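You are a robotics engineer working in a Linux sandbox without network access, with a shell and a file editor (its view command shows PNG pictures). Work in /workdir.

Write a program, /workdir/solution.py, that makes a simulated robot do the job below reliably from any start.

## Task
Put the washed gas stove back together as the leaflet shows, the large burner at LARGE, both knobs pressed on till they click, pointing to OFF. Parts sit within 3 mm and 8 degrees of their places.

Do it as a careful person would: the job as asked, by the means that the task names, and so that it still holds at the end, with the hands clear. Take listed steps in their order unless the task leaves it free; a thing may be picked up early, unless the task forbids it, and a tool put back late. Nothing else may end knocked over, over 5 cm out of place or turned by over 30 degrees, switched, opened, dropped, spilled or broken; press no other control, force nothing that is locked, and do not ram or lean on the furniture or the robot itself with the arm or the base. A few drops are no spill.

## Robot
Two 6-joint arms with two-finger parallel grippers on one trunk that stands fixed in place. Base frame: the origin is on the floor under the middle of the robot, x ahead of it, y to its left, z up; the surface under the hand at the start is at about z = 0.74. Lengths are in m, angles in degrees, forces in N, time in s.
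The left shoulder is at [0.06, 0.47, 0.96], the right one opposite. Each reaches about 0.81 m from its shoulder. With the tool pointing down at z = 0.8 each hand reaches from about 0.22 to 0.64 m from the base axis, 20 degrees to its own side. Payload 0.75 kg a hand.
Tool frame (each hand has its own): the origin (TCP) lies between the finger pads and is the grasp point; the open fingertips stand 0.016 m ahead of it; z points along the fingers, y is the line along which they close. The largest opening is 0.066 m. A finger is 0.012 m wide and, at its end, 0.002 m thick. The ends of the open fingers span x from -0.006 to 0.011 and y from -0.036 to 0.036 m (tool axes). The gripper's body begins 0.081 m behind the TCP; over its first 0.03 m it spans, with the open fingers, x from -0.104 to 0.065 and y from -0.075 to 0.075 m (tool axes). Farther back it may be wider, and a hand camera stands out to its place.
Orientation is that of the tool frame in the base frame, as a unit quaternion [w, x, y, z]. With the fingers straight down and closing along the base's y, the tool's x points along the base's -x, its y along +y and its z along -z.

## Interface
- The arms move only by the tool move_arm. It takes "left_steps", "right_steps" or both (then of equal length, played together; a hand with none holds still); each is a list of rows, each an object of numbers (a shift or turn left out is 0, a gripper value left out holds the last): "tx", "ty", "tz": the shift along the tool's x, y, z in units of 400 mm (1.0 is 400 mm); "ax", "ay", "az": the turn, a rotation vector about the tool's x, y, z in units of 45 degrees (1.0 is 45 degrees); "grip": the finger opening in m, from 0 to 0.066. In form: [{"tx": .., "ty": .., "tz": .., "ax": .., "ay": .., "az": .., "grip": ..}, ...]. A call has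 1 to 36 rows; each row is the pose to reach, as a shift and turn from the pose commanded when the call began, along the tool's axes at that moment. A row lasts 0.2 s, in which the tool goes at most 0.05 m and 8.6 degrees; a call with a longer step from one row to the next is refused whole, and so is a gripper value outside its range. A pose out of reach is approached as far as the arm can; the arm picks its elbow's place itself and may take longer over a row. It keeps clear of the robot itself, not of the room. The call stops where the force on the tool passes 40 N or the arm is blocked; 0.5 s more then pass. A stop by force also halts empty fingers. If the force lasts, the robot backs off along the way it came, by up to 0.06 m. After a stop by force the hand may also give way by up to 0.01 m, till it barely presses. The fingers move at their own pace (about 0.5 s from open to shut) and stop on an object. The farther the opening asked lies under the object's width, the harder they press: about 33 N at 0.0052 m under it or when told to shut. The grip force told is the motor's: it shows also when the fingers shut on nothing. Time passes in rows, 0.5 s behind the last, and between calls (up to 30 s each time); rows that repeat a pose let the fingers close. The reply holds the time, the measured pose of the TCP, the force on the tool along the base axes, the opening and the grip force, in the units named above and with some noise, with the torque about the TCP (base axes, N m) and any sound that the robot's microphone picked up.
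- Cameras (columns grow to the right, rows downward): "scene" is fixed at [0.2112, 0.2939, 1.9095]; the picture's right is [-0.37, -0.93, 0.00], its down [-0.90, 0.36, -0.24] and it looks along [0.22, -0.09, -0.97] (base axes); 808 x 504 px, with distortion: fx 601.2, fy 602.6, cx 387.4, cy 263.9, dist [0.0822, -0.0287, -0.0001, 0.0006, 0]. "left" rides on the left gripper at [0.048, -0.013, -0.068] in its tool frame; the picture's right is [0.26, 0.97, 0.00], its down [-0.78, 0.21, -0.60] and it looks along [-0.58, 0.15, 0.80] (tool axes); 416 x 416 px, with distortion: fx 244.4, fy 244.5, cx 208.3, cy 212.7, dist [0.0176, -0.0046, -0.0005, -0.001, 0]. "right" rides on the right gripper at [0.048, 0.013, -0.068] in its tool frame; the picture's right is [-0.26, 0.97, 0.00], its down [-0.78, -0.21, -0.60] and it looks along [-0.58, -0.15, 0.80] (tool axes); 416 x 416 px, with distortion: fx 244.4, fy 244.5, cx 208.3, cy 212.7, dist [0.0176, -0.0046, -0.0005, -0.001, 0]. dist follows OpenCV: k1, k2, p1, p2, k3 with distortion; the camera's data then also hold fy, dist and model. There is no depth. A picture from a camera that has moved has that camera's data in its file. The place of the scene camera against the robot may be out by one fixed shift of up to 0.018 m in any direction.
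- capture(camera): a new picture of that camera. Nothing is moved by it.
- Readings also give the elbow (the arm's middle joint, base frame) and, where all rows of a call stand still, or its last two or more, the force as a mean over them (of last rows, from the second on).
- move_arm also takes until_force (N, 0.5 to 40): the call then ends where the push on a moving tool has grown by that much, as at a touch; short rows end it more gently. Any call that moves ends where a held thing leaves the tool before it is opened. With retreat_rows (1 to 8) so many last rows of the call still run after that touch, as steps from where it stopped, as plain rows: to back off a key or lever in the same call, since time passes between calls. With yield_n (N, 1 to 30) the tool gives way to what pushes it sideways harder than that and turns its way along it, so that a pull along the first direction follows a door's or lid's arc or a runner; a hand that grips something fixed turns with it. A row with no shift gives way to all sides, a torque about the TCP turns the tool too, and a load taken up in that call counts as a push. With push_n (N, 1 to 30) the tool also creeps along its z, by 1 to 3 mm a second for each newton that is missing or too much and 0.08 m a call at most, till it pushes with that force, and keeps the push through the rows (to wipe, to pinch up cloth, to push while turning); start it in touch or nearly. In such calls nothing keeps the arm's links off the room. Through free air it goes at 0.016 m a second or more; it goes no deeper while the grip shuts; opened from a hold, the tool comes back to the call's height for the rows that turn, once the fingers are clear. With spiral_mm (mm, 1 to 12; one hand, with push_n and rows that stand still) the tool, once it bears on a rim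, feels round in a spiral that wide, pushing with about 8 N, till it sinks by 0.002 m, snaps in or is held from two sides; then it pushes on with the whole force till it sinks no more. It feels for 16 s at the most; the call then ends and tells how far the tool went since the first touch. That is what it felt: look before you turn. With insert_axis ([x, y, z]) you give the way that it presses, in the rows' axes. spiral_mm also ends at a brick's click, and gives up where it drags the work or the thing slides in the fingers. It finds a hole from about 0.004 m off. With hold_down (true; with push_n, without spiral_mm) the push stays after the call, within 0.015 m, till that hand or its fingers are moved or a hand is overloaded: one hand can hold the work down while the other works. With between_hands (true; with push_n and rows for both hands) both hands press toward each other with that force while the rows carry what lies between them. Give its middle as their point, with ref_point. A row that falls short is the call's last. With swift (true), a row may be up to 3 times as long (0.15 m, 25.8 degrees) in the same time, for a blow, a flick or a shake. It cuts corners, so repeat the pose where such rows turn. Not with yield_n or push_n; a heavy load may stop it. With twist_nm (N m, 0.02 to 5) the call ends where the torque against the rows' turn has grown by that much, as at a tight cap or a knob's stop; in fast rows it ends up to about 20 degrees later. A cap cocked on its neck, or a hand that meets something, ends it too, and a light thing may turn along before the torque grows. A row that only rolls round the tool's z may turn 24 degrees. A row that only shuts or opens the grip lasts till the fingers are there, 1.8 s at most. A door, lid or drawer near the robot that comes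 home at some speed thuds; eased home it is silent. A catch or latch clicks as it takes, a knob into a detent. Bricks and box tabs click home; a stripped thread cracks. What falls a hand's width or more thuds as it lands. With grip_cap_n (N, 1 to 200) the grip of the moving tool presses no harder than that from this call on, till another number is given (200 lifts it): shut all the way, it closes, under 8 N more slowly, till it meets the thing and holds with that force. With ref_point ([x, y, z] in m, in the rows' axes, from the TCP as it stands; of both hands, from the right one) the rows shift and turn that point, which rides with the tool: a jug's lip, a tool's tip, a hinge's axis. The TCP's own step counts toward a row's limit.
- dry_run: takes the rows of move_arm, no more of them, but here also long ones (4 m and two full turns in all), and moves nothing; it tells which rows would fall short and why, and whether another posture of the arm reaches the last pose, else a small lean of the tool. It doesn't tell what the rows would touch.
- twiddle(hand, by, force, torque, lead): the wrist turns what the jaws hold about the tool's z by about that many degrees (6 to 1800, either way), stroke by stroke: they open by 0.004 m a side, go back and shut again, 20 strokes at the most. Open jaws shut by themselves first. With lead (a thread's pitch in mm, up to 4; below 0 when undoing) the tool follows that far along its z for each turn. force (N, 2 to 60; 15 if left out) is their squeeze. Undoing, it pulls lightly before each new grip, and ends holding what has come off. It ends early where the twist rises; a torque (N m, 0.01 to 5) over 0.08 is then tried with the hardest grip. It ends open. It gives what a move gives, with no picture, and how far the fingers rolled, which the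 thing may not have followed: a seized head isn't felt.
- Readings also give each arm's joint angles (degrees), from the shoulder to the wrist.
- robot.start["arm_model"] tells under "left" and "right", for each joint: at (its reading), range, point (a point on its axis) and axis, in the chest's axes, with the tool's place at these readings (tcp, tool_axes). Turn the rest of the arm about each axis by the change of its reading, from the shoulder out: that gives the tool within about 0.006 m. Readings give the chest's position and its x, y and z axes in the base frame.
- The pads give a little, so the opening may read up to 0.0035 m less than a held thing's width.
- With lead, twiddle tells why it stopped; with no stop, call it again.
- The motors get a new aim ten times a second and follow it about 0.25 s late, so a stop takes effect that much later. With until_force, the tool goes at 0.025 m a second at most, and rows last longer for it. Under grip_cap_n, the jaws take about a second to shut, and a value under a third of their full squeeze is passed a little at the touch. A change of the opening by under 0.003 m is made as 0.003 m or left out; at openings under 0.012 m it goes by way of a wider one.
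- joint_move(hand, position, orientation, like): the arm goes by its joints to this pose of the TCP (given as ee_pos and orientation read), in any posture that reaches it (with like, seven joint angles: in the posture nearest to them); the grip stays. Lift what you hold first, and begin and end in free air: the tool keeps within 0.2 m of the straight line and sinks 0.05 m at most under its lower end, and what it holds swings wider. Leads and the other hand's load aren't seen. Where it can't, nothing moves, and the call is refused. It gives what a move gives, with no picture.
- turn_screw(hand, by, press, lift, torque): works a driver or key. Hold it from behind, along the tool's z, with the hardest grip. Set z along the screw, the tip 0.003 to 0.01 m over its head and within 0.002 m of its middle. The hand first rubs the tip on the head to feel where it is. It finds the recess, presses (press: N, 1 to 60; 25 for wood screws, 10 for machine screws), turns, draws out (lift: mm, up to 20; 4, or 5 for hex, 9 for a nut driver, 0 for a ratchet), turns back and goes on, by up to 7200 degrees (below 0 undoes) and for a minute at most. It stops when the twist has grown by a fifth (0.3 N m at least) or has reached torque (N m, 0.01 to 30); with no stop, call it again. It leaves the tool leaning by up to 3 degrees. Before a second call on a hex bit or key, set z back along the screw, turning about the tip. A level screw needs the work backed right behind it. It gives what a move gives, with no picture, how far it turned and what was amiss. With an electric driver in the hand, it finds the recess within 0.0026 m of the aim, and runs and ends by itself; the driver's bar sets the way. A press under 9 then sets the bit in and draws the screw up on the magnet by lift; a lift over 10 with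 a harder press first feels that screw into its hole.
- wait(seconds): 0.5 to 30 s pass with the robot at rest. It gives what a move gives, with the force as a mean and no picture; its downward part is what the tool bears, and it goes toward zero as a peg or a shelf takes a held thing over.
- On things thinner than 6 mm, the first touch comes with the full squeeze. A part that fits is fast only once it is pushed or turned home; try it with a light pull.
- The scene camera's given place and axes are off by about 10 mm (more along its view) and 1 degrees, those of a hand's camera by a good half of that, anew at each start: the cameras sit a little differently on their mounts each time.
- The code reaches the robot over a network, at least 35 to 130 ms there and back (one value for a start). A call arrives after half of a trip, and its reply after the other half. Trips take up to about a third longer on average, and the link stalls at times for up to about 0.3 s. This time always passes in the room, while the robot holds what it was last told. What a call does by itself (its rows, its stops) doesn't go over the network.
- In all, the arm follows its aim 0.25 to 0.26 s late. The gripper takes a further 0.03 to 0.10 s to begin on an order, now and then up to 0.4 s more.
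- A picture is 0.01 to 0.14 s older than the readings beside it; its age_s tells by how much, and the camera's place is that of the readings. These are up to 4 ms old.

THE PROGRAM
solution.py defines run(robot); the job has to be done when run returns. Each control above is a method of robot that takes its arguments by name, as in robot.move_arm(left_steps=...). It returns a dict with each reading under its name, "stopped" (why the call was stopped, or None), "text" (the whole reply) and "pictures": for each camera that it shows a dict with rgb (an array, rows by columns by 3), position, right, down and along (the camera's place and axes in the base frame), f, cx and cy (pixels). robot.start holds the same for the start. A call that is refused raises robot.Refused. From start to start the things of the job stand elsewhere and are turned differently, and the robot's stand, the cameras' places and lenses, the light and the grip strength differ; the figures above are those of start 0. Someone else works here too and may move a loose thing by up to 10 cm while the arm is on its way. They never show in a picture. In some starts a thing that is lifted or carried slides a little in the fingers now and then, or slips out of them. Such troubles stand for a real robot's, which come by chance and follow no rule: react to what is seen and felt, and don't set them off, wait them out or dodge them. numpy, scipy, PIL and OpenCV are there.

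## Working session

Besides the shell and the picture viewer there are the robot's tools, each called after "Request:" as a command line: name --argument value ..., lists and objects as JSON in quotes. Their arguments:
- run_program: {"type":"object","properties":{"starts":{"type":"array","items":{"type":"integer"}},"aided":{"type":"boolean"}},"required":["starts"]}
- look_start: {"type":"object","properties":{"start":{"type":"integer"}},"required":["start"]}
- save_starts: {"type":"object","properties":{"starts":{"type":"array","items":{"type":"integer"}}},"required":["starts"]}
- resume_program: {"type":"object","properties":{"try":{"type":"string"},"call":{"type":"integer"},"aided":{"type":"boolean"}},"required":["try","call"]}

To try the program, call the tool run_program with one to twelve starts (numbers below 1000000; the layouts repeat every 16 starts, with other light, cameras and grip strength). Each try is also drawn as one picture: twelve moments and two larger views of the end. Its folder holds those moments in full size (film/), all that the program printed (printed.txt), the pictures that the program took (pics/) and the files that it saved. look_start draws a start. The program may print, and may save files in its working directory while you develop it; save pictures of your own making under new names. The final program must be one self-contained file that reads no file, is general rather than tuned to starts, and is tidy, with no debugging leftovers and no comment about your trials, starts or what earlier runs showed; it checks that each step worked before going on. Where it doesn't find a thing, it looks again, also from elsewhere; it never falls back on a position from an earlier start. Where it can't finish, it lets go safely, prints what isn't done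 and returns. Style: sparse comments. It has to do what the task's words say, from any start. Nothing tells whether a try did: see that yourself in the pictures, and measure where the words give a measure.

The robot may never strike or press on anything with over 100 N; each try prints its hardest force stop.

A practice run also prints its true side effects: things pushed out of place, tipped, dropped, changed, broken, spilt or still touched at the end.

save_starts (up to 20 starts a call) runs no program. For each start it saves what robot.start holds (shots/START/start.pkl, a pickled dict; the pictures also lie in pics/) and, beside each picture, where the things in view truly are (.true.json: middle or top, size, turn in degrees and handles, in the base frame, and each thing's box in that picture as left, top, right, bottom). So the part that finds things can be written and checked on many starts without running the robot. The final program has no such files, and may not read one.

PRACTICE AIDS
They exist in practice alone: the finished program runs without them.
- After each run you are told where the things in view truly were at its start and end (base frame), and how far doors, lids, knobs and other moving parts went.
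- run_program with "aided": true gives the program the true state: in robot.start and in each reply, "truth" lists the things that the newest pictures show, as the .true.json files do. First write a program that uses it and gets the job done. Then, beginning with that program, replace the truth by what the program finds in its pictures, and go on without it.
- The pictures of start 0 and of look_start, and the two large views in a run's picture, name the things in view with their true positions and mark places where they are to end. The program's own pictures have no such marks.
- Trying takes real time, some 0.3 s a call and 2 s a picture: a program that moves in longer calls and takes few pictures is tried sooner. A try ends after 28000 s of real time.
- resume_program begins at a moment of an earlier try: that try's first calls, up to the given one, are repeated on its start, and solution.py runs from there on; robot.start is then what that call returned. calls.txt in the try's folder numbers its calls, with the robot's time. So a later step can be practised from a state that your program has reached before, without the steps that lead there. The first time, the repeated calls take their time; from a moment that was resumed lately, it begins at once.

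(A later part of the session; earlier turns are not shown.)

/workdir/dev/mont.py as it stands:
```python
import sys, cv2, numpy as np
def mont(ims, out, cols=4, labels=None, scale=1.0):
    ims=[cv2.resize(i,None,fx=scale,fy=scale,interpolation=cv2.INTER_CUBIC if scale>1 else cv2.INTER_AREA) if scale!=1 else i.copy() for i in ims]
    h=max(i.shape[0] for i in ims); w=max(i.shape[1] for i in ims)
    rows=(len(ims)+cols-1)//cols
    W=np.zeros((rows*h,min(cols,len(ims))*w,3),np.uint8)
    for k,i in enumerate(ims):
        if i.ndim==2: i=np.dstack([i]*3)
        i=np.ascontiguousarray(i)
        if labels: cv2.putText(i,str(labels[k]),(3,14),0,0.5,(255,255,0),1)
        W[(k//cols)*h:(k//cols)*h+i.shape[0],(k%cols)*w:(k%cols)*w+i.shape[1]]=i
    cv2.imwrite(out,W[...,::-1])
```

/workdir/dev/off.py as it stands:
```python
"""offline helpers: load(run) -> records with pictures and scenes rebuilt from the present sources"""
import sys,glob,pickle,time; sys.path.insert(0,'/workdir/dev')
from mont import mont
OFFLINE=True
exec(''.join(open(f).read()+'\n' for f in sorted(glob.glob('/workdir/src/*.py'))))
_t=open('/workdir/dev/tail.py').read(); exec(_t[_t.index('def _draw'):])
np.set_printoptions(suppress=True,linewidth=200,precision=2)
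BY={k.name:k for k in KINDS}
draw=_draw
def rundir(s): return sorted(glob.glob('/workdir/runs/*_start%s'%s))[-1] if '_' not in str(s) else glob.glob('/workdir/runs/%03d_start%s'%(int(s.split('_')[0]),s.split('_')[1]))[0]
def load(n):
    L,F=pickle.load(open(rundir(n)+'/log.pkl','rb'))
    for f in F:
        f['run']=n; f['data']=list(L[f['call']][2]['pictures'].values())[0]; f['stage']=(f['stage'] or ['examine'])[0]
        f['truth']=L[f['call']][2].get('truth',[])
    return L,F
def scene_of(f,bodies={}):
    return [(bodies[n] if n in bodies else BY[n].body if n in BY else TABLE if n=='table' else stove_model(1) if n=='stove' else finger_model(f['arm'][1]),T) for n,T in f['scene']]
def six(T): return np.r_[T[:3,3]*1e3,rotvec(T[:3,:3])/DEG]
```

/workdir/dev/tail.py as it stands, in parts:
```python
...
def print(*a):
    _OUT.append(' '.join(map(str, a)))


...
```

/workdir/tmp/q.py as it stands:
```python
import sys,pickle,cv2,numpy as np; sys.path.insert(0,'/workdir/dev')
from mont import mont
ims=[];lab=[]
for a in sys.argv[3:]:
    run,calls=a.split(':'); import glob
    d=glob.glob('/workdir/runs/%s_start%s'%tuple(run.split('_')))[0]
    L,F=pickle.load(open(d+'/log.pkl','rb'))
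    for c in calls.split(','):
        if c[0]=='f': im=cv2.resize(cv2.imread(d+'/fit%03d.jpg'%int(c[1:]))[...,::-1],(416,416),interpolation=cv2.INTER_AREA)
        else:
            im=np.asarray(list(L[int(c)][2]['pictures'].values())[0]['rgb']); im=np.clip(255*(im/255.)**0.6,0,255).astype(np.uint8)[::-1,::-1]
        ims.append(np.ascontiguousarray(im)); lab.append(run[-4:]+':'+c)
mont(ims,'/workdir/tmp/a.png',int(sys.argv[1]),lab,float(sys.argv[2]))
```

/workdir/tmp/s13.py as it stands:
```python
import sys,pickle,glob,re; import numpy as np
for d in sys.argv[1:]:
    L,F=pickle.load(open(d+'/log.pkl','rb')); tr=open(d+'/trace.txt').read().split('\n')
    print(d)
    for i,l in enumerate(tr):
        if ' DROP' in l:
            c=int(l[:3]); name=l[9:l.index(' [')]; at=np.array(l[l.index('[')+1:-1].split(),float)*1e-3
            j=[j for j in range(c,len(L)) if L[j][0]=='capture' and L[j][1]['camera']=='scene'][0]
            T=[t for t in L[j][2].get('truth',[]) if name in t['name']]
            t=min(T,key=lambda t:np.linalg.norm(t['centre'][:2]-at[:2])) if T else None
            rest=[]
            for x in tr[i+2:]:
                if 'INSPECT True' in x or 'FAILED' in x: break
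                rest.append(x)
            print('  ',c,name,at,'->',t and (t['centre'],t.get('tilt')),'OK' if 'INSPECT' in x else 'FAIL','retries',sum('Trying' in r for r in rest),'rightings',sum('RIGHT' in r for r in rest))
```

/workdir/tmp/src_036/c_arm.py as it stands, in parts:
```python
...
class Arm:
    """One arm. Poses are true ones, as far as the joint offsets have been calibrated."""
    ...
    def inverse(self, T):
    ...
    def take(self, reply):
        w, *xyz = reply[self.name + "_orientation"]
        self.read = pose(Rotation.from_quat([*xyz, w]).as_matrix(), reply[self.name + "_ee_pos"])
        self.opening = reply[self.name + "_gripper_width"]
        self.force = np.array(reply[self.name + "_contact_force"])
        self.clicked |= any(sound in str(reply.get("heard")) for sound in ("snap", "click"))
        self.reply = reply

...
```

Request:
run_program --starts '[5621,5622,5623,5624,5625,5626]' --aided true

```text
start 5621: the program ran to its end; ended at 2717 s after 745 calls; force stops 0; side effects: none; picture: runs/036_start5621/film.png
truly, at the start (base frame, m): table-top gas stove middle [0.559, 0.126, 0.782], turned -91.0 degrees; drip pan middle [0.424, 0.429, 0.752], turned -91.0 degrees; large burner base middle [0.503, -0.185, 0.761], turned -119.0 degrees; large flame ring middle [0.388, 0.225, 0.752], turned -110.0 degrees; large burner cap middle [0.323, 0.336, 0.754], turned -91.0 degrees; pan support middle [0.618, 0.517, 0.776], turned -34.0 degrees; drip pan middle [0.336, -0.223, 0.752], turned 161.0 degrees; small burner base middle [0.304, 0.415, 0.761], turned 8.0 degrees; small flame ring middle [0.306, 0.111, 0.752], turned 115.0 degrees; small burner cap middle [0.379, 0.07, 0.754], turned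 -160.0 degrees; pan support middle [0.646, -0.235, 0.776], turned 59.0 degrees; stove knob middle [0.298, 0.224, 0.758], turned -5.0 degrees; stove knob middle [0.308, -0.013, 0.758], turned 63.0 degrees; blue work board middle [0.583, 0.126, 0.743], turned -91.0 degrees
truly, at the end (base frame, m): table-top gas stove middle [0.559, 0.126, 0.782], turned -91.0 degrees; drip pan middle [0.584, 0.226, 0.807], turned -42.0 degrees; large burner base middle [0.583, 0.227, 0.819], turned -20.0 degrees; large flame ring middle [0.507, 0.202, 0.814], turned -104.0 degrees; large burner cap middle [0.323, 0.336, 0.754], turned -91.0 degrees; pan support middle [0.618, 0.517, 0.776], turned -34.0 degrees; drip pan middle [0.58, 0.025, 0.807], turned -60.0 degrees; small burner base middle [0.579, 0.026, 0.819], turned 87.0 degrees; small flame ring middle [0.579, 0.025, 0.834], turned 62.0 degrees; small burner cap middle [0.58, 0.025, 0.842], turned 157.0 degrees; pan support middle [0.579, 0.026, 0.831], turned 89.0 degrees; stove knob middle [0.467, 0.228, 0.817], turned -90.0 degrees; stove knob middle [0.464, 0.028, 0.817], turned -91.0 degrees; tomato carton middle [0.34, 0.661, 0.759], turned -4.0 degrees; brown carton right bottom flap middle [0.325, 0.952, 0.745], turned to -0.0 degrees (shut 90.0, open 0.0); brown carton back bottom flap middle [0.321, 0.988, 0.752], turned to 0.0 degrees (shut 90.0, open 0.0)
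truly, parts that move: brown carton right bottom flap turns from 90 (shut) to 0 (open) degrees: -0 at the start, -0 to -0 on the way, -0 at the end; brown carton back bottom flap turns from 90 (shut) to 0 (open) degrees: 0 at the start, 0 to 0 on the way, 0 at the end
Trying again: dropped
Trying again: dropped
Trying again: the fingers did not get round the knob
Trying again: dropped
cpu 1578 s, pictures 249

start 5622: the program ran to its end; ended at 5474 s after 1130 calls; force stops 0; side effects: none; picture: runs/036_start5622/film.png
truly, at the start (base frame, m): table-top gas stove middle [0.595, 0.147, 0.782], turned -91.0 degrees; drip pan middle [0.439, 0.536, 0.752], turned 129.0 degrees; large burner base middle [0.358, -0.055, 0.761], turned 177.0 degrees; large flame ring middle [0.418, 0.206, 0.752], turned -91.0 degrees; large burner cap middle [0.344, 0.344, 0.754], turned 76.0 degrees; pan support middle [0.683, 0.512, 0.776], turned 38.0 degrees; drip pan middle [0.379, -0.217, 0.752], turned 43.0 degrees; small burner base middle [0.421, 0.316, 0.761], turned -91.0 degrees; small flame ring middle [0.323, 0.018, 0.752], turned -105.0 degrees; small burner cap middle [0.348, 0.12, 0.754], turned 179.0 degrees; pan support middle [0.647, -0.156, 0.776], turned 169.0 degrees; stove knob middle [0.341, 0.242, 0.758], turned 130.0 degrees; stove knob middle [0.426, 0.023, 0.758], turned 88.0 degrees; blue work board middle [0.619, 0.147, 0.743], turned -91.0 degrees
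truly, at the end (base frame, m): table-top gas stove middle [0.595, 0.147, 0.782], turned -91.0 degrees; drip pan middle [0.619, 0.246, 0.807], turned -171.0 degrees; large burner base middle [0.583, 0.22, 0.828], turned -108.0 degrees; large flame ring middle [0.418, 0.206, 0.752], turned -91.0 degrees; large burner cap middle [0.344, 0.344, 0.754], turned 76.0 degrees; pan support middle [0.683, 0.512, 0.776], turned 38.0 degrees; drip pan middle [0.616, 0.047, 0.807], turned -43.0 degrees; small burner base middle [0.614, 0.047, 0.819], turned 178.0 degrees; small flame ring middle [0.614, 0.047, 0.834], turned -145.0 degrees; small burner cap middle [0.615, 0.047, 0.842], turned 106.0 degrees; pan support middle [0.55, -0.084, 0.814], turned -76.0 degrees; stove knob middle [0.503, 0.249, 0.817], turned -92.0 degrees; stove knob middle [0.499, 0.049, 0.817], turned -92.0 degrees; tomato carton middle [0.39, 0.711, 0.759], turned -4.0 degrees
truly, parts that move: brown carton right wall turns from 90 (shut) to 0 (open) degrees: 2 at the start, 2 to 2 on the way, 2 at the end; brown carton right bottom flap turns from 90 (shut) to 0 (open) degrees: -0 at the start, -0 to -0 on the way, -0 at the end; brown carton back bottom flap turns from 90 (shut) to 0 (open) degrees: 0 at the start, 0 to 0 on the way, 0 at the end
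Trying again: the pan support is not where it was
FAILED pan support the pan support could not be fitted
Trying again: dropped
Trying again: dropped
cpu 4904 s, pictures 363

start 5623: the program ran to its end; ended at 831 s after 303 calls; force stops 0; side effects: none; picture: runs/036_start5623/film.png
truly, at the start (base frame, m): table-top gas stove middle [0.56, 0.158, 0.782], turned -91.0 degrees; drip pan middle [0.417, 0.522, 0.752], turned 179.0 degrees; large burner base middle [0.284, 0.003, 0.761], turned -4.0 degrees; large flame ring middle [0.32, 0.29, 0.752], turned -96.0 degrees; large burner cap middle [0.296, 0.404, 0.754], turned -124.0 degrees; pan support middle [0.668, 0.503, 0.776], turned 122.0 degrees; drip pan middle [0.343, -0.192, 0.752], turned 79.0 degrees; small burner base middle [0.38, 0.391, 0.761], turned 178.0 degrees; small flame ring middle [0.368, 0.111, 0.752], turned 28.0 degrees; small burner cap middle [0.27, -0.064, 0.754], turned -96.0 degrees; pan support middle [0.557, -0.211, 0.776], turned -41.0 degrees; stove knob middle [0.3, 0.211, 0.758], turned 132.0 degrees; stove knob middle [0.271, 0.116, 0.758], turned -153.0 degrees; blue work board middle [0.585, 0.158, 0.743], turned -91.0 degrees
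truly, at the end (base frame, m): table-top gas stove middle [0.56, 0.158, 0.782], turned -91.0 degrees; drip pan middle [0.583, 0.258, 0.807], turned 137.0 degrees; large burner base middle [0.585, 0.258, 0.819], turned 50.0 degrees; large flame ring middle [0.319, 0.29, 0.752], turned -96.0 degrees; large burner cap middle [0.296, 0.404, 0.754], turned -124.0 degrees; pan support middle [0.668, 0.503, 0.776], turned 122.0 degrees; drip pan middle [0.58, 0.058, 0.807], turned 79.0 degrees; small burner base middle [0.377, 0.295, 0.761], turned -103.0 degrees; small flame ring middle [0.368, 0.111, 0.752], turned 28.0 degrees; small burner cap middle [0.27, -0.064, 0.754], turned -96.0 degrees; pan support middle [0.557, -0.211, 0.776], turned -41.0 degrees; stove knob middle [0.3, 0.211, 0.758], turned 132.0 degrees; stove knob middle [0.271, 0.116, 0.758], turned -153.0 degrees; tomato carton middle [0.34, 0.711, 0.759], turned -4.0 degrees; brown carton right bottom flap middle [0.325, 1.002, 0.745], turned to -0.0 degrees (shut 90.0, open 0.0)
truly, parts that move: brown carton right bottom flap turns from 90 (shut) to 0 (open) degrees: -0 at the start, -0 to -0 on the way, -0 at the end; brown carton back bottom flap turns from 90 (shut) to 0 (open) degrees: 0 at the start, 0 to 0 on the way, 0 at the end
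Trying again: the left arm was stopped: out of reach
Trying again: the left arm was stopped: out of reach
FAILED knob the hand did not come clear
Trying again: the left arm was stopped: out of reach
cpu 269 s, pictures 88

start 5624: the program ran to its end; ended at 1798 s after 631 calls; force stops 0; side effects: none; picture: runs/036_start5624/film.png
truly, at the start (base frame, m): table-top gas stove middle [0.565, 0.134, 0.782], turned -90.0 degrees; drip pan middle [0.389, 0.474, 0.752], turned -126.0 degrees; large burner base middle [0.39, 0.227, 0.761], turned 99.0 degrees; large flame ring middle [0.309, 0.211, 0.752], turned -91.0 degrees; large burner cap middle [0.326, 0.339, 0.754], turned -90.0 degrees; pan support middle [0.597, 0.493, 0.776], turned 139.0 degrees; drip pan middle [0.388, -0.213, 0.752], turned 126.0 degrees; small burner base middle [0.394, -0.001, 0.761], turned -30.0 degrees; small flame ring middle [0.386, 0.1, 0.752], turned 93.0 degrees; small burner cap middle [0.287, 0.118, 0.754], turned 134.0 degrees; pan support middle [0.619, -0.233, 0.776], turned 117.0 degrees; stove knob middle [0.297, 0.272, 0.758], turned -88.0 degrees; stove knob middle [0.312, -0.027, 0.758], turned -126.0 degrees; blue work board middle [0.59, 0.134, 0.743], turned -90.0 degrees; leaflet middle [0.814, 0.134, 0.879], turned -90.0 degrees
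truly, at the end (base frame, m): table-top gas stove middle [0.565, 0.134, 0.782], turned -90.0 degrees; drip pan middle [0.587, 0.234, 0.807], turned 81.0 degrees; large burner base middle [0.588, 0.234, 0.819], turned 56.0 degrees; large flame ring middle [0.587, 0.233, 0.834], turned -38.0 degrees; large burner cap middle [0.588, 0.234, 0.842], turned 30.0 degrees; pan support middle [0.588, 0.234, 0.831], turned 90.0 degrees; drip pan middle [0.587, 0.034, 0.807], turned -133.0 degrees; small burner base middle [0.587, 0.035, 0.819], turned -76.0 degrees; small flame ring middle [0.587, 0.035, 0.834], turned 44.0 degrees; small burner cap middle [0.588, 0.035, 0.842], turned -127.0 degrees; pan support middle [0.589, 0.035, 0.831], turned 180.0 degrees; stove knob middle [0.472, 0.234, 0.817], turned -91.0 degrees; stove knob middle [0.472, 0.034, 0.817], turned -90.0 degrees; tomato carton middle [0.34, 0.711, 0.759], turned -4.0 degrees; brown carton right bottom flap middle [0.325, 1.002, 0.745], turned to -0.0 degrees (shut 90.0, open 0.0)
truly, parts that move: brown carton right bottom flap turns from 90 (shut) to 0 (open) degrees: -0 at the start, -0 to -0 on the way, -0 at the end; brown carton back bottom flap turns from 90 (shut) to 0 (open) degrees: 0 at the start, 0 to 0 on the way, 0 at the end
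Trying again: dropped
Trying again: dropped
Trying again: the left arm was stopped: stopped in row 6 (left hand): the held thing left the tool; the commanded pose is now the measured one
Trying again: dropped
cpu 580 s, pictures 203

start 5625: the program ran to its end; ended at 1689 s after 610 calls; force stops 0; side effects: none; picture: runs/036_start5625/film.png
truly, at the start (base frame, m): table-top gas stove middle [0.567, 0.026, 0.782], turned -90.0 degrees; drip pan middle [0.365, 0.372, 0.752], turned -86.0 degrees; large burner base middle [0.394, -0.048, 0.761], turned -37.0 degrees; large flame ring middle [0.298, -0.012, 0.752], turned 1.0 degrees; large burner cap middle [0.289, 0.251, 0.754], turned 69.0 degrees; pan support middle [0.62, 0.394, 0.776], turned -81.0 degrees; drip pan middle [0.409, -0.3, 0.752], turned -13.0 degrees; small burner base middle [0.389, 0.19, 0.761], turned -90.0 degrees; small flame ring middle [0.284, 0.061, 0.752], turned -7.0 degrees; small burner cap middle [0.289, -0.257, 0.754], turned -24.0 degrees; pan support middle [0.647, -0.3, 0.776], turned 119.0 degrees; stove knob middle [0.345, 0.052, 0.758], turned 11.0 degrees; stove knob middle [0.322, -0.123, 0.758], turned 170.0 degrees; blue work board middle [0.592, 0.026, 0.743], turned -90.0 degrees
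truly, at the end (base frame, m): table-top gas stove middle [0.567, 0.026, 0.782], turned -90.0 degrees; drip pan middle [0.589, 0.126, 0.807], turned 31.0 degrees; large burner base middle [0.589, 0.126, 0.819], turned -63.0 degrees; large flame ring middle [0.59, 0.126, 0.834], turned 70.0 degrees; large burner cap middle [0.589, 0.125, 0.842], turned -171.0 degrees; pan support middle [0.589, 0.126, 0.831], turned -90.0 degrees; drip pan middle [0.59, -0.074, 0.807], turned -103.0 degrees; small burner base middle [0.589, -0.074, 0.819], turned 141.0 degrees; small flame ring middle [0.59, -0.075, 0.834], turned -50.0 degrees; small burner cap middle [0.589, -0.075, 0.842], turned -125.0 degrees; pan support middle [0.59, -0.074, 0.831], turned -180.0 degrees; stove knob middle [0.473, 0.126, 0.817], turned -89.0 degrees; stove knob middle [0.474, -0.074, 0.817], turned -89.0 degrees; tomato carton middle [0.34, 0.611, 0.759], turned -4.0 degrees; brown carton right bottom flap middle [0.325, 0.902, 0.745], turned to -0.0 degrees (shut 90.0, open 0.0); brown carton back bottom flap middle [0.321, 0.938, 0.752], turned to 0.0 degrees (shut 90.0, open 0.0)
truly, parts that move: brown carton right bottom flap turns from 90 (shut) to 0 (open) degrees: -0 at the start, -0 to -0 on the way, -0 at the end; brown carton back bottom flap turns from 90 (shut) to 0 (open) degrees: 0 at the start, 0 to 0 on the way, 0 at the end; brown carton right wall turns from 90 (shut) to 0 (open) degrees: 2 at the start, 2 to 2 on the way, 2 at the end
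Trying again: dropped
Trying again: dropped
Trying again: dropped
Trying again: dropped
cpu 397 s, pictures 188

start 5626: the program ran to its end; ended at 7114 s after 1436 calls; force stops 0; side effects: none; picture: runs/036_start5626/film.png
truly, at the start (base frame, m): table-top gas stove middle [0.653, 0.177, 0.782], turned -90.0 degrees; drip pan middle [0.437, 0.514, 0.752], turned 99.0 degrees; large burner base middle [0.476, 0.012, 0.761], turned -90.0 degrees; large flame ring middle [0.476, 0.232, 0.752], turned -90.0 degrees; large burner cap middle [0.379, 0.37, 0.754], turned -162.0 degrees; pan support middle [0.736, 0.557, 0.776], turned 136.0 degrees; drip pan middle [0.483, -0.141, 0.752], turned -76.0 degrees; small burner base middle [0.577, 0.5, 0.761], turned -12.0 degrees; small flame ring middle [0.394, 0.136, 0.752], turned 106.0 degrees; small burner cap middle [0.383, -0.014, 0.754], turned -122.0 degrees; pan support middle [0.72, -0.162, 0.776], turned 34.0 degrees; stove knob middle [0.375, 0.297, 0.758], turned 93.0 degrees; stove knob middle [0.376, 0.073, 0.758], turned 149.0 degrees; blue work board middle [0.678, 0.177, 0.743], turned -90.0 degrees
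truly, at the end (base frame, m): table-top gas stove middle [0.653, 0.177, 0.782], turned -90.0 degrees; drip pan middle [0.604, 0.399, 0.79], turned 153.0 degrees; large burner base middle [0.476, 0.012, 0.761], turned -90.0 degrees; large flame ring middle [0.476, 0.232, 0.752], turned -90.0 degrees; large burner cap middle [0.379, 0.37, 0.754], turned -162.0 degrees; pan support middle [0.736, 0.557, 0.776], turned 136.0 degrees; drip pan middle [0.675, 0.078, 0.807], turned -31.0 degrees; small burner base middle [0.675, 0.078, 0.819], turned 27.0 degrees; small burner cap middle [0.674, 0.078, 0.842], turned -153.0 degrees; pan support middle [0.637, -0.066, 0.81], turned 177.0 degrees; stove knob middle [0.471, 0.311, 0.764], turned -132.0 degrees; stove knob middle [0.56, 0.277, 0.817], turned -90.0 degrees; tomato carton middle [0.44, 0.761, 0.759], turned -4.0 degrees
Trying again: the hands cannot get at the knob
Trying again: the hands cannot get at the knob
Trying again: the hands cannot get at the knob
FAILED knob the knob could not be fitted
cpu 5365 s, pictures 524
```

```bash
cd /workdir; python3 tmp/s13.py runs/036_* | cut -c1-140; grep -n "out of reach" runs/036_start5623/trace.txt | head -3 | cut -c1-400; N=$(grep -n "out of reach" runs/036_start5623/trace.txt | head -1 | cut -d: -f1); sed -n "$((N-14)),$((N+8))p" runs/036_start5623/trace.txt | sed 's/survey.*//' | cut -c1-260
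```

```text
runs/036_start5621
   96 drip pan [0.5773 0.0229 0.8575] -> ([0.569, 0.023, 0.821], 15) OK retries 0 rightings 0
   232 large flame ring [0.5507 0.2151 0.8708] -> ([0.5, 0.21, 0.814], 14) FAIL retries 2 rightings 0
   325 small flame ring [0.322  0.0898 0.8582] -> ([0.318, 0.094, 0.752], 0) OK retries 0 rightings 0
   393 small burner cap [0.3905 0.0577 0.8635] -> ([0.386, 0.062, 0.754], 0) OK retries 0 rightings 0
   493 knob [0.4652 0.2252 0.8862] -> ([0.422, 0.279, 0.758], 0) OK retries 1 rightings 2
   677 knob [ 0.3341 -0.0179  0.8857] -> ([0.332, -0.067, 0.758], 0) OK retries 0 rightings 0
runs/036_start5622
   79 drip pan [ 0.5195 -0.108   0.8682] -> ([0.515, -0.111, 0.752], 0) OK retries 0 rightings 0
   133 large burner base [0.6183 0.2354 0.8436] -> ([0.598, 0.221, 0.827], 61) FAIL retries 11 rightings 1
   448 pan support [ 0.5622 -0.0155  0.8766] -> ([0.552, -0.013, 0.855], 22) FAIL retries 10 rightings 0
   819 knob [0.4171 0.2457 0.8887] -> ([0.409, 0.268, 0.758], 0) OK retries 0 rightings 0
   916 knob [0.5088 0.0438 0.8705] -> ([0.529, 0.087, 0.819], 92) OK retries 0 rightings 3
runs/036_start5623
   54 drip pan [0.5249 0.3902 0.8483] -> ([0.521, 0.392, 0.785], 37) OK retries 0 rightings 0
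   164 large burner base [0.3483 0.0226 0.8434] -> ([0.344, 0.026, 0.761], 0) OK retries 0 rightings 0
   216 small burner base [0.5418 0.259  0.8613] -> ([0.377, 0.295, 0.761], 180) FAIL retries 4 rightings 0
runs/036_start5624
   49 drip pan [0.5193 0.3713 0.8502] -> ([0.52, 0.367, 0.785], 38) OK retries 1 rightings 0
   177 large burner base [0.5076 0.262  0.856 ] -> ([0.511, 0.27, 0.816], 0) OK retries 0 rightings 0
   225 small burner base [0.539  0.0156 0.8614] -> ([0.551, 0.02, 0.824], 17) OK retries 0 rightings 0
   280 large flame ring [0.5798 0.23   0.8718] -> ([0.557, 0.217, 0.828], 40) OK retries 0 rightings 0
   326 small flame ring [0.4198 0.0732 0.8674] -> ([0.42, 0.073, 0.752], 0) OK retries 0 rightings 0
   505 knob [0.4628 0.2314 0.8867] -> ([0.37, 0.225, 0.758], 0) OK retries 1 rightings 0
   584 knob [ 0.3104 -0.026   0.8743] -> ([0.311, -0.025, 0.758], 0) OK retries 0 rightings 0
runs/036_start5625
   51 drip pan [0.5317 0.1864 0.852 ] -> ([0.534, 0.188, 0.807], 0) OK retries 0 rightings 0
   133 large burner base [ 0.4166 -0.0293  0.8325] -> ([0.422, -0.032, 0.767], 24) OK retries 0 rightings 0
   262 small flame ring [0.2872 0.0601 0.8532] -> ([0.291, 0.061, 0.752], 0) OK retries 1 rightings 0
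   384 pan support [0.6167 0.3644 0.8754] -> ([0.617, 0.365, 0.776], 0) OK retries 0 rightings 0
   449 pan support [ 0.5887 -0.0764  0.875 ] -> ([0.59, -0.075, 0.831], 0) OK retries 0 rightings 0
   508 knob [0.3534 0.0523 0.881 ] -> ([0.355, 0.05, 0.758], 0) OK retries 0 rightings 0
   566 knob [ 0.3237 -0.1183  0.8812] -> ([0.328, -0.117, 0.758], 0) OK retries 0 rightings 0
runs/036_start5626
   50 drip pan [0.6117 0.3754 0.8493] -> ([0.604, 0.398, 0.79], 46) FAIL retries 11 rightings 0
   542 drip pan [0.6109 0.0026 0.8559] -> ([0.604, 0.0, 0.807], 0) OK retries 0 rightings 0
   729 pan support [0.6359 0.0168 0.8785] -> ([0.637, -0.066, 0.81], 34) FAIL retries 10 rightings 0
   108  knob [0.486  0.2934 0.8794] -> ([0.375, 0.297, 0.758], 0) OK retries 0 rightings 0
96:254    !! None ['left hand out of reach, approached as far as the arm can: row 2 (row 2: joint 4 at its end (1 is at the shoulder); short by 0.007 m and 1.0 degrees)']
97:Trying again: the left arm was stopped: out of reach
98:258    !! None ['left hand out of reach, approached as far as the arm can: row 4 (row 4: joint 4, 6 at its end (1 is at the shoulder); short by 0.008 m and 2.0 degrees)']
214   hold [-0.9  0.1  0.3  0.3  0.3  0. ] lean 0.8 w 40.2 m 0.66
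216 DROP small burner base [541.8 259.  861.3]
Trying again: dropped
223 SEARCH small burner base [541.8 259.  861.3] [(1.72, [524.0, 203.0, 800.0]), (1.6, [546.0, 325.0, 801.0]), (1.56, [507.0, 282.0, 801.0]), (1.22, [577.0, 332.0, 801.0]), (1.17, [587.0, 189.0, 801.0])]
227 
229   EXAMINE small burner base -> 0 lean 29 [523.2 223.8 816.3] 
229 PICK small burner base left tilt 24 t=689
231   sight [-1.   0.8 -2.3] z 67.6 pad [ 30.4 -17.5  60.7] m 0.43/64
233   sight [-1.5  1.2 -3.3] z 66.5 pad [12.9 -8.6 40.9] m 0.44/75
235   sight [-2.6  2.3 -5.5] z 63.8 pad [ 2.1 -3.6 21.4] m 0.34/82
238   sight [-0.1  0.  -0.1] z 70.2 pad [ 2.5  5.9 16.6] m 0.32/88
241   sight [ 0.4 -0.2  0.5] z 71.0 pad [ 4.3  1.4 19.4] m 0.33/61
245   sight [-2.3  1.2 -2.6] z 66.6 pad [ 4.2 -3.7 22.1] m 0.33/73
Trying again: the fingers did not get round the small burner base
254    !! None ['left hand out of reach, approached as far as the arm can: row 2 (row 2: joint 4 at its end (1 is at the shoulder); short by 0.007 m and 1.0 degrees)']
Trying again: the left arm was stopped: out of reach
258    !! None ['left hand out of reach, approached as far as the arm can: row 4 (row 4: joint 4, 6 at its end (1 is at the shoulder); short by 0.008 m and 2.0 degrees)']
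Trying again: the left arm was stopped: out of reach
262    !! None ['left hand out of reach, approached as far as the arm can: row 3 (row 3: joint 4, 6 at its end (1 is at the shoulder); short by 0.008 m and 2.0 degrees)']
Trying again: the left arm was stopped: out of reach
FAILED small burner base the hand did not come clear
Trying again: the large flame ring was not found
266    !! None ['left hand out of reach, approached as far as the arm can: row 4 (row 4: joint 4, 6 at its end (1 is at the shoulder); short by 0.01 m and 2.0 degrees)']
```

```bash
cd /workdir; python3 - <<'EOF'
import sys; sys.path.insert(0,'/workdir/dev')
from off import *
L,F=pickle.load(open('runs/036_start5623/log.pkl','rb'))
for i in list(range(228,231))+list(range(243,268)):
    n,kw,r=L[i]
    if n!='capture': print(i,n,len(kw.get('left_steps',[])),r['left_joint angles'],r['left_ee_pos'])
print(L[0][2]['arm_model']['left'].keys()); print([j['range'] for j in L[0][2]['arm_model']['left']['joints']])
EOF
```

```text
228 move_arm 28 [51.1, 39.9, 0.0, 75.8, -50.4, 73.2, 111.5] [0.4936, 0.1678, 0.8872]
230 move_arm 17 [36.7, 26.5, 0.0, 88.6, -28.0, 54.0, 145.8] [0.5099, 0.2294, 0.8957]
243 move_arm 5 [40.6, 25.0, 0.0, 107.3, -52.8, 34.8, 175.5] [0.4814, 0.2288, 0.843]
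244 move_arm 5 [40.6, 25.0, 0.0, 107.3, -52.8, 34.2, 175.6] [0.4822, 0.2266, 0.8434]
246 move_arm 36 [42.5, 25.8, 0.0, 109.0, -60.8, 35.0, -105.0] [0.4769, 0.2234, 0.8382]
247 move_arm 11 [42.6, 25.8, 0.0, 109.9, -63.3, 33.9, -167.3] [0.4757, 0.2223, 0.8358]
248 move_arm 5 [41.6, 25.4, 0.0, 109.9, -63.1, 34.0, -167.3] [0.4806, 0.2298, 0.8391]
249 move_arm 4 [41.8, 25.4, 0.0, 109.9, -63.1, 33.9, -167.3] [0.4798, 0.2284, 0.8391]
250 move_arm 3 [41.8, 25.4, 0.0, 109.9, -63.3, 34.1, -167.3] [0.4803, 0.229, 0.8395]
251 move_arm 10 [41.8, 20.4, 0.0, 108.7, -56.3, 37.7, -175.2] [0.4802, 0.2306, 0.8786]
252 joint_move 0 [41.8, 18.0, 0.0, 107.7, 127.7, -40.4, -4.4] [0.4792, 0.2331, 0.8989]
253 move_arm 36 [-82.8, -11.4, 0.0, 117.1, 175.0, -74.1, -169.7] [0.0794, 0.7587, 0.9857]
254 move_arm 8 [-84.8, -12.2, 0.0, 117.4, 175.2, -74.7, -172.4] [0.0694, 0.7549, 0.988]
255 move_arm 3 [-84.9, -12.2, 0.0, 117.4, 175.2, -74.8, -172.5] [0.0693, 0.7547, 0.9879]
256 move_arm 10 [-84.9, -14.5, 0.0, 111.1, 175.4, -82.6, -172.5] [0.0689, 0.7539, 1.0317]
257 joint_move 0 [-84.9, -14.5, 0.0, 110.2, 175.4, -84.1, -172.5] [0.069, 0.7525, 1.0368]
258 move_arm 7 [-87.1, -12.5, 0.0, 116.0, 175.3, -77.4, -174.9] [0.0584, 0.7521, 0.9968]
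259 move_arm 3 [-87.1, -12.5, 0.0, 116.1, 175.3, -77.4, -174.9] [0.0583, 0.752, 0.9966]
260 move_arm 10 [-87.2, -13.9, 0.0, 109.8, 175.3, -84.7, -175.1] [0.0575, 0.7526, 1.0358]
261 joint_move 0 [-87.2, -13.9, 0.0, 108.7, 175.3, -86.3, -175.1] [0.0574, 0.7513, 1.0414]
262 move_arm 7 [-87.2, -13.0, 0.0, 114.7, 175.4, -79.6, -175.1] [0.0576, 0.7502, 1.0057]
263 move_arm 3 [-87.2, -13.0, 0.0, 114.8, 175.4, -79.6, -175.1] [0.0575, 0.75, 1.0054]
264 move_arm 10 [-87.3, -14.2, 0.0, 108.3, 175.4, -86.9, -175.3] [0.0572, 0.7502, 1.0447]
265 joint_move 0 [-87.3, -14.2, 0.0, 107.2, 175.4, -88.5, -175.3] [0.0574, 0.7493, 1.0509]
266 move_arm 7 [-87.2, -12.7, 0.0, 116.1, 175.4, -77.9, -175.3] [0.0577, 0.7496, 0.9972]
267 move_arm 3 [-87.2, -12.7, 0.0, 116.2, 175.4, -77.9, -175.3] [0.0577, 0.7495, 0.997]
dict_keys(['at', 'range', 'point', 'axis', 'slides', 'tcp', 'tool_axes'])Traceback (most recent call last):
  File "<stdin>", line 7, in <module>
KeyError: 'joints'
```

```bash
cd /workdir; python3 - <<'EOF'
import sys; sys.path.insert(0,'/workdir/dev')
from off import *
L,F=pickle.load(open('runs/036_start5625/log.pkl','rb'))
class R: start=L[0][2]
for name in ('left','right'):
    a=Arm(R,name); k=0
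    for n,kw,r in L:
        if name+'_steps' in kw:
            k+=1
            if k in (30,61): a.take(r); print(name,a.inverse(a.read),r[name+'_joint angles'])
print(L[0][2]['arm_model']['left']['range'])
EOF
f(){ grep -A$3 "^ *$2 DROP" runs/036_start$1/trace.txt | grep -v survey | cut -c1-130; echo; }; f 5621 232 14; f 5622 448 42; f 5626 729 22;  f 5626 50 22
```

```text
left [-21.33  37.7   82.23 -13.66  42.73  13.5 ] [21.4, 37.7, 0.0, 82.2, 13.6, 42.7, -13.4]
left [ -65.75   50.63   69.06   50.49   46.77 -101.19] [65.7, 50.6, 0.0, 69.1, -50.5, 46.7, 101.2]
right [-90.02 -13.47 118.21   0.63  73.24  -2.14] [-90.0, -13.4, 0.0, 118.2, 0.6, 73.3, -2.1]
right [ 58.68  52.71  43.51  23.98  83.28 -93.01] [58.7, 52.7, 0.0, 43.6, 23.9, 83.2, -93.0]
[[-175.0, 175.0], [-104.0, 70.0], [0.0, 0.0], [2.0, 178.0], [-175.0, 175.0], [-105.0, 126.0], [-175.0, 175.0]]
232 DROP large flame ring [550.7 215.1 870.8]
Trying again: dropped
240 SEARCH large flame ring [550.7 215.1 870.8] []
Trying again: the large flame ring was not found
266 SEARCH large flame ring [550.7 215.1 870.8] []
Trying again: the large flame ring was not found
292 SEARCH large flame ring [550.7 215.1 870.8] []
FAILED large flame ring the large flame ring was not found
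310 PICK small flame ring left tilt 30 t=967
315   sight [0.  0.  2.5] z 2.2 pad [ 0.1  1.9 79.6] m 0.66/117
317   sight [0.  0.  2.3] z 2.0 pad [ 0.8 -1.7 33.8] m 0.70/160
320   sight [0.  0.  2.4] z 2.1 pad [-0.5 -0.9 11.7] m 0.58/144

448 DROP pan support [562.2 -15.5 876.6]
Trying again: dropped
457 SEARCH pan support [562.2 -15.5 876.6] [(1.69, [557.0, -19.0, 800.0])]
482   EXAMINE pan support -> 0 lean 0 [557.1 -19.  800.2] KEPT
482 PICK pan support left tilt 30 t=1792
484   MISS sight the pan support is not where it was m 0.25/420
Trying again: the pan support is not where it was
493 SEARCH pan support [562.2 -15.5 876.6] [(1.72, [557.0, -19.0, 800.0])]
518   EXAMINE pan support -> 0 lean 0 [556.9 -19.  800.4] KEPT
518 PICK pan support left tilt 30 t=1995
520   MISS sight the pan support is not where it was m 0.26/455
Trying again: the pan support is not where it was
529 SEARCH pan support [562.2 -15.5 876.6] [(1.7, [557.0, -19.0, 800.0])]
554   EXAMINE pan support -> 0 lean 0 [557.2 -19.2 800.4] KEPT
554 PICK pan support left tilt 30 t=2194
556   MISS sight the pan support is not where it was m 0.26/426
Trying again: the pan support is not where it was
565 SEARCH pan support [562.2 -15.5 876.6] [(1.73, [557.0, -19.0, 800.0])]
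590   EXAMINE pan support -> 0 lean 0 [557.  -19.2 800.4] KEPT
590 PICK pan support left tilt 30 t=2404
592   MISS sight the pan support is not where it was m 0.26/430
Trying again: the pan support is not where it was
601 SEARCH pan support [562.2 -15.5 876.6] [(1.71, [557.0, -19.0, 800.0])]
626   EXAMINE pan support -> 0 lean 0 [557.  -19.2 800.4] KEPT
626 PICK pan support left tilt 30 t=2627
628   MISS sight the pan support is not where it was m 0.26/427
Trying again: the pan support is not where it was
637 SEARCH pan support [562.2 -15.5 876.6] [(1.71, [557.0, -19.0, 800.0])]
662   EXAMINE pan support -> 0 lean 0 [557.2 -19.4 800.4] KEPT
662 PICK pan support left tilt 30 t=2856
664   MISS sight the pan support is not where it was m 0.29/459
Trying again: the pan support is not where it was
673 SEARCH pan support [562.2 -15.5 876.6] [(1.7, [557.0, -19.0, 801.0])]
698   EXAMINE pan support -> 0 lean 0 [557.2 -18.8 800.6] KEPT
698 PICK pan support left tilt 30 t=3079
700   MISS sight the pan support is not where it was m 0.26/462

729 DROP pan support [635.9  16.8 878.5]
Trying again: dropped
738 SEARCH pan support [635.9  16.8 878.5] [(1.75, [641.0, -65.0, 748.0])]
758   EXAMINE pan support -> 0 lean 0 [641.4 -65.3 747.7] KEPT
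758 PICK pan support right tilt 30 t=3112
760   MISS sight the pan support is not where it was m 0.23/383
Trying again: the pan support is not where it was
769 SEARCH pan support [635.9  16.8 878.5] [(1.77, [640.0, -64.0, 746.0])]
789   EXAMINE pan support -> 0 lean 0 [640.3 -64.3 746.3] KEPT
789 PICK pan support right tilt 30 t=3297
791   MISS sight the pan support is not where it was m 0.21/388
Trying again: the pan support is not where it was
800 SEARCH pan support [635.9  16.8 878.5] [(1.75, [641.0, -65.0, 747.0])]
820   EXAMINE pan support -> 0 lean 0 [640.6 -64.6 746.9] KEPT
820 PICK pan support right tilt 30 t=3480
822   MISS sight the pan support is not where it was m 0.26/432
Trying again: the pan support is not where it was
831 SEARCH pan support [635.9  16.8 878.5] [(1.74, [641.0, -66.0, 748.0])]
851   EXAMINE pan support -> 0 lean 0 [640.9 -65.6 747.9] KEPT

 50 DROP drip pan [611.7 375.4 849.3]
Trying again: dropped
 57 SEARCH drip pan [611.7 375.4 849.3] [(1.12, [629.0, 388.0, 746.0])]
 79   EXAMINE drip pan -> 0 lean 0 [628.7 388.1 746. ] KEPT
 79 PICK drip pan left tilt 25 t=293
 81   sight [ 0.   0.  36.5] z 36.5 pad [39.  43.8 50.1] m 0.62/590
 84   MISS sight the drip pan is not where it was m 0.19/599
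Trying again: the drip pan is not where it was
 91 SEARCH drip pan [611.7 375.4 849.3] [(1.14, [631.0, 387.0, 746.0])]
113   EXAMINE drip pan -> 0 lean 0 [631.4 386.7 746. ] KEPT
113 PICK drip pan left tilt 25 t=466
115   sight [ 0.   0.  36.8] z 36.8 pad [40.7 43.  47.7] m 0.60/584
117   MISS sight the drip pan is not where it was m 0.17/613
Trying again: the drip pan is not where it was
124 SEARCH drip pan [611.7 375.4 849.3] [(1.15, [599.0, 389.0, 746.0])]
147   EXAMINE drip pan -> 0 lean 0 [599.2 388.7 746. ] KEPT
147 PICK drip pan left tilt 19 t=638
149   sight [ 0.   0.  36.8] z 36.8 pad [20.4 39.7 47. ] m 0.59/574
152   sight [ 0.   0.  40.9] z 40.9 pad [28.5 47.3 27.6] m 0.32/510
156   sight [ 0.   0.  38.6] z 38.6 pad [32.1 47.2 10.4] m 0.28/493
```

```bash
cd /workdir; python3 tmp/q.py 4 0.9 036_5621:240 036_5626:57 036_5622:457 036_5622:142; grep -A60 "^133 DROP" runs/036_start5622/trace.txt | grep -e SEARCH -e EXAM -e RIGHT -e Trying | cut -c1-140 | head -24; grep -A14 "^10[0-9][0-9] DROP\|^1[1-3][0-9][0-9] DROP" runs/036_start5626/trace.txt | grep -v survey | cut -c1-140 | tail -14
```

```text
Trying again: dropped
142 SEARCH large burner base [618.3 235.4 843.6] [(1.68, [657.0, 312.0, 798.0]), (1.64, [579.0, 310.0, 801.0]), (1.47, [545.0, 274.0, 801.0]
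144   EXAMINE large burner base -> 0 lean 0 [656.9 311.6 798.2] KEPT
Trying again: the large burner base is not where it was
157 SEARCH large burner base [618.3 235.4 843.6] [(1.77, [656.0, 312.0, 799.0]), (1.6, [575.0, 310.0, 801.0]), (1.53, [674.0, 174.0, 800.0])
159   EXAMINE large burner base -> 0 lean 0 [656.  311.8 799.5] KEPT
Trying again: the large burner base is not where it was
173 SEARCH large burner base [618.3 235.4 843.6] [(1.69, [574.0, 310.0, 801.0]), (1.57, [547.0, 207.0, 801.0]), (1.49, [674.0, 179.0, 800.0]
175   EXAMINE large burner base -> 0 lean 0 [574.2 310.1 801.1] KEPT
Trying again: the large burner base is not where it was
185 SEARCH large burner base [618.3 235.4 843.6] [(1.6, [576.0, 310.0, 801.0]), (1.5, [662.0, 310.0, 800.0]), (1.48, [545.0, 274.0, 801.0]),
187   EXAMINE large burner base -> 2 lean 0 [594.7 326.8 803.2] 
187 RIGHT  from [594.7 326.8] to [434.5 413.3 767.5] lean 4
Trying again: the large burner base is not where it was
203 SEARCH large burner base [618.3 235.4 843.6] [(1.69, [657.0, 311.0, 799.0]), (1.53, [576.0, 310.0, 801.0]), (1.48, [670.0, 176.0, 799.0]
205   EXAMINE large burner base -> 0 lean 0 [657.  311.3 799. ] KEPT
Trying again: the large burner base is not where it was
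218 SEARCH large burner base [618.3 235.4 843.6] [(1.63, [579.0, 310.0, 801.0]), (1.49, [675.0, 182.0, 800.0]), (1.44, [680.0, 297.0, 801.0]
220   EXAMINE large burner base -> 0 lean 0 [578.8 309.9 801. ] KEPT
Trying again: the large burner base is not where it was
230 SEARCH large burner base [618.3 235.4 843.6] [(1.74, [657.0, 311.0, 799.0]), (1.56, [577.0, 310.0, 801.0]), (1.49, [676.0, 181.0, 800.0]
232   EXAMINE large burner base -> 0 lean 0 [657.1 311.1 799.1] KEPT
Trying again: the large burner base is not where it was
247 SEARCH large burner base [618.3 235.4 843.6] [(1.64, [579.0, 311.0, 801.0]), (1.49, [547.0, 207.0, 801.0]), (1.49, [696.0, 214.0, 796.0]
1081 DROP knob [486.  293.4 879.4]
Trying again: dropped
1089 SEARCH knob [486.  293.4 879.4] []
1112   EXAMINE knob -> 0 lean 0 [378.8  73.4 748.4] 
1112 PICK knob left tilt 18 t=5186
1114   sight [0.  0.  0.3] z 0.2 pad [-2.2 -0.9 80.5] m 0.91/137
1117   sight [0.  0.  0.8] z 0.7 pad [ 0.2 -2.2 37.9] m 0.91/143
1120   sight [0.  0.  1.3] z 1.2 pad [-0.3  1.9 16.1] m 0.85/138
1123   hold [-0.1  0.1  0.5 -0.2 -1.1 -0. ] lean 1.1 w 13.9 m 0.91
1126   watch [-3.4 -0.  46. ] lean 0.9 yaw -0.0 err [-0.8  0.8 -0.5] [ 0.   0.1 -0. ] m 0.82/123 0.82/179 F [-1.9, 0.8, -0.3] [-0.8 -0.1 -1.
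1128   watch [ 0.5 -1.  29.7] lean 0.6 yaw -0.2 err [-0.8  0.7 -0.6] [0.  0.1 0. ] m 0.80/116 0.85/168 F [-0.4, -1.3, -0.8] [-0.7 -0.2 -1.4 
1131   watch [ 0.5  0.2 17.2] lean 0.4 yaw -0.2 err [-0.1  0.4 -0.4] [-0. -0.  0.] m 0.81/109 0.84/151 F [0.1, 1.1, -0.6] [-0.7 -0.2 -1.4 -0
1132   feel [-1.6 -0.4  0. ]
1136   watch [ 0.3 -0.5  1.1] lean 1.0 yaw -0.2 err [ 0.1  0.2 -0.4] [-0.   0.  -0.1] m 0.70/123 0.84/124 F [-6.5, 2.2, 8.9] [-0.8 -0.2 -1.4
```

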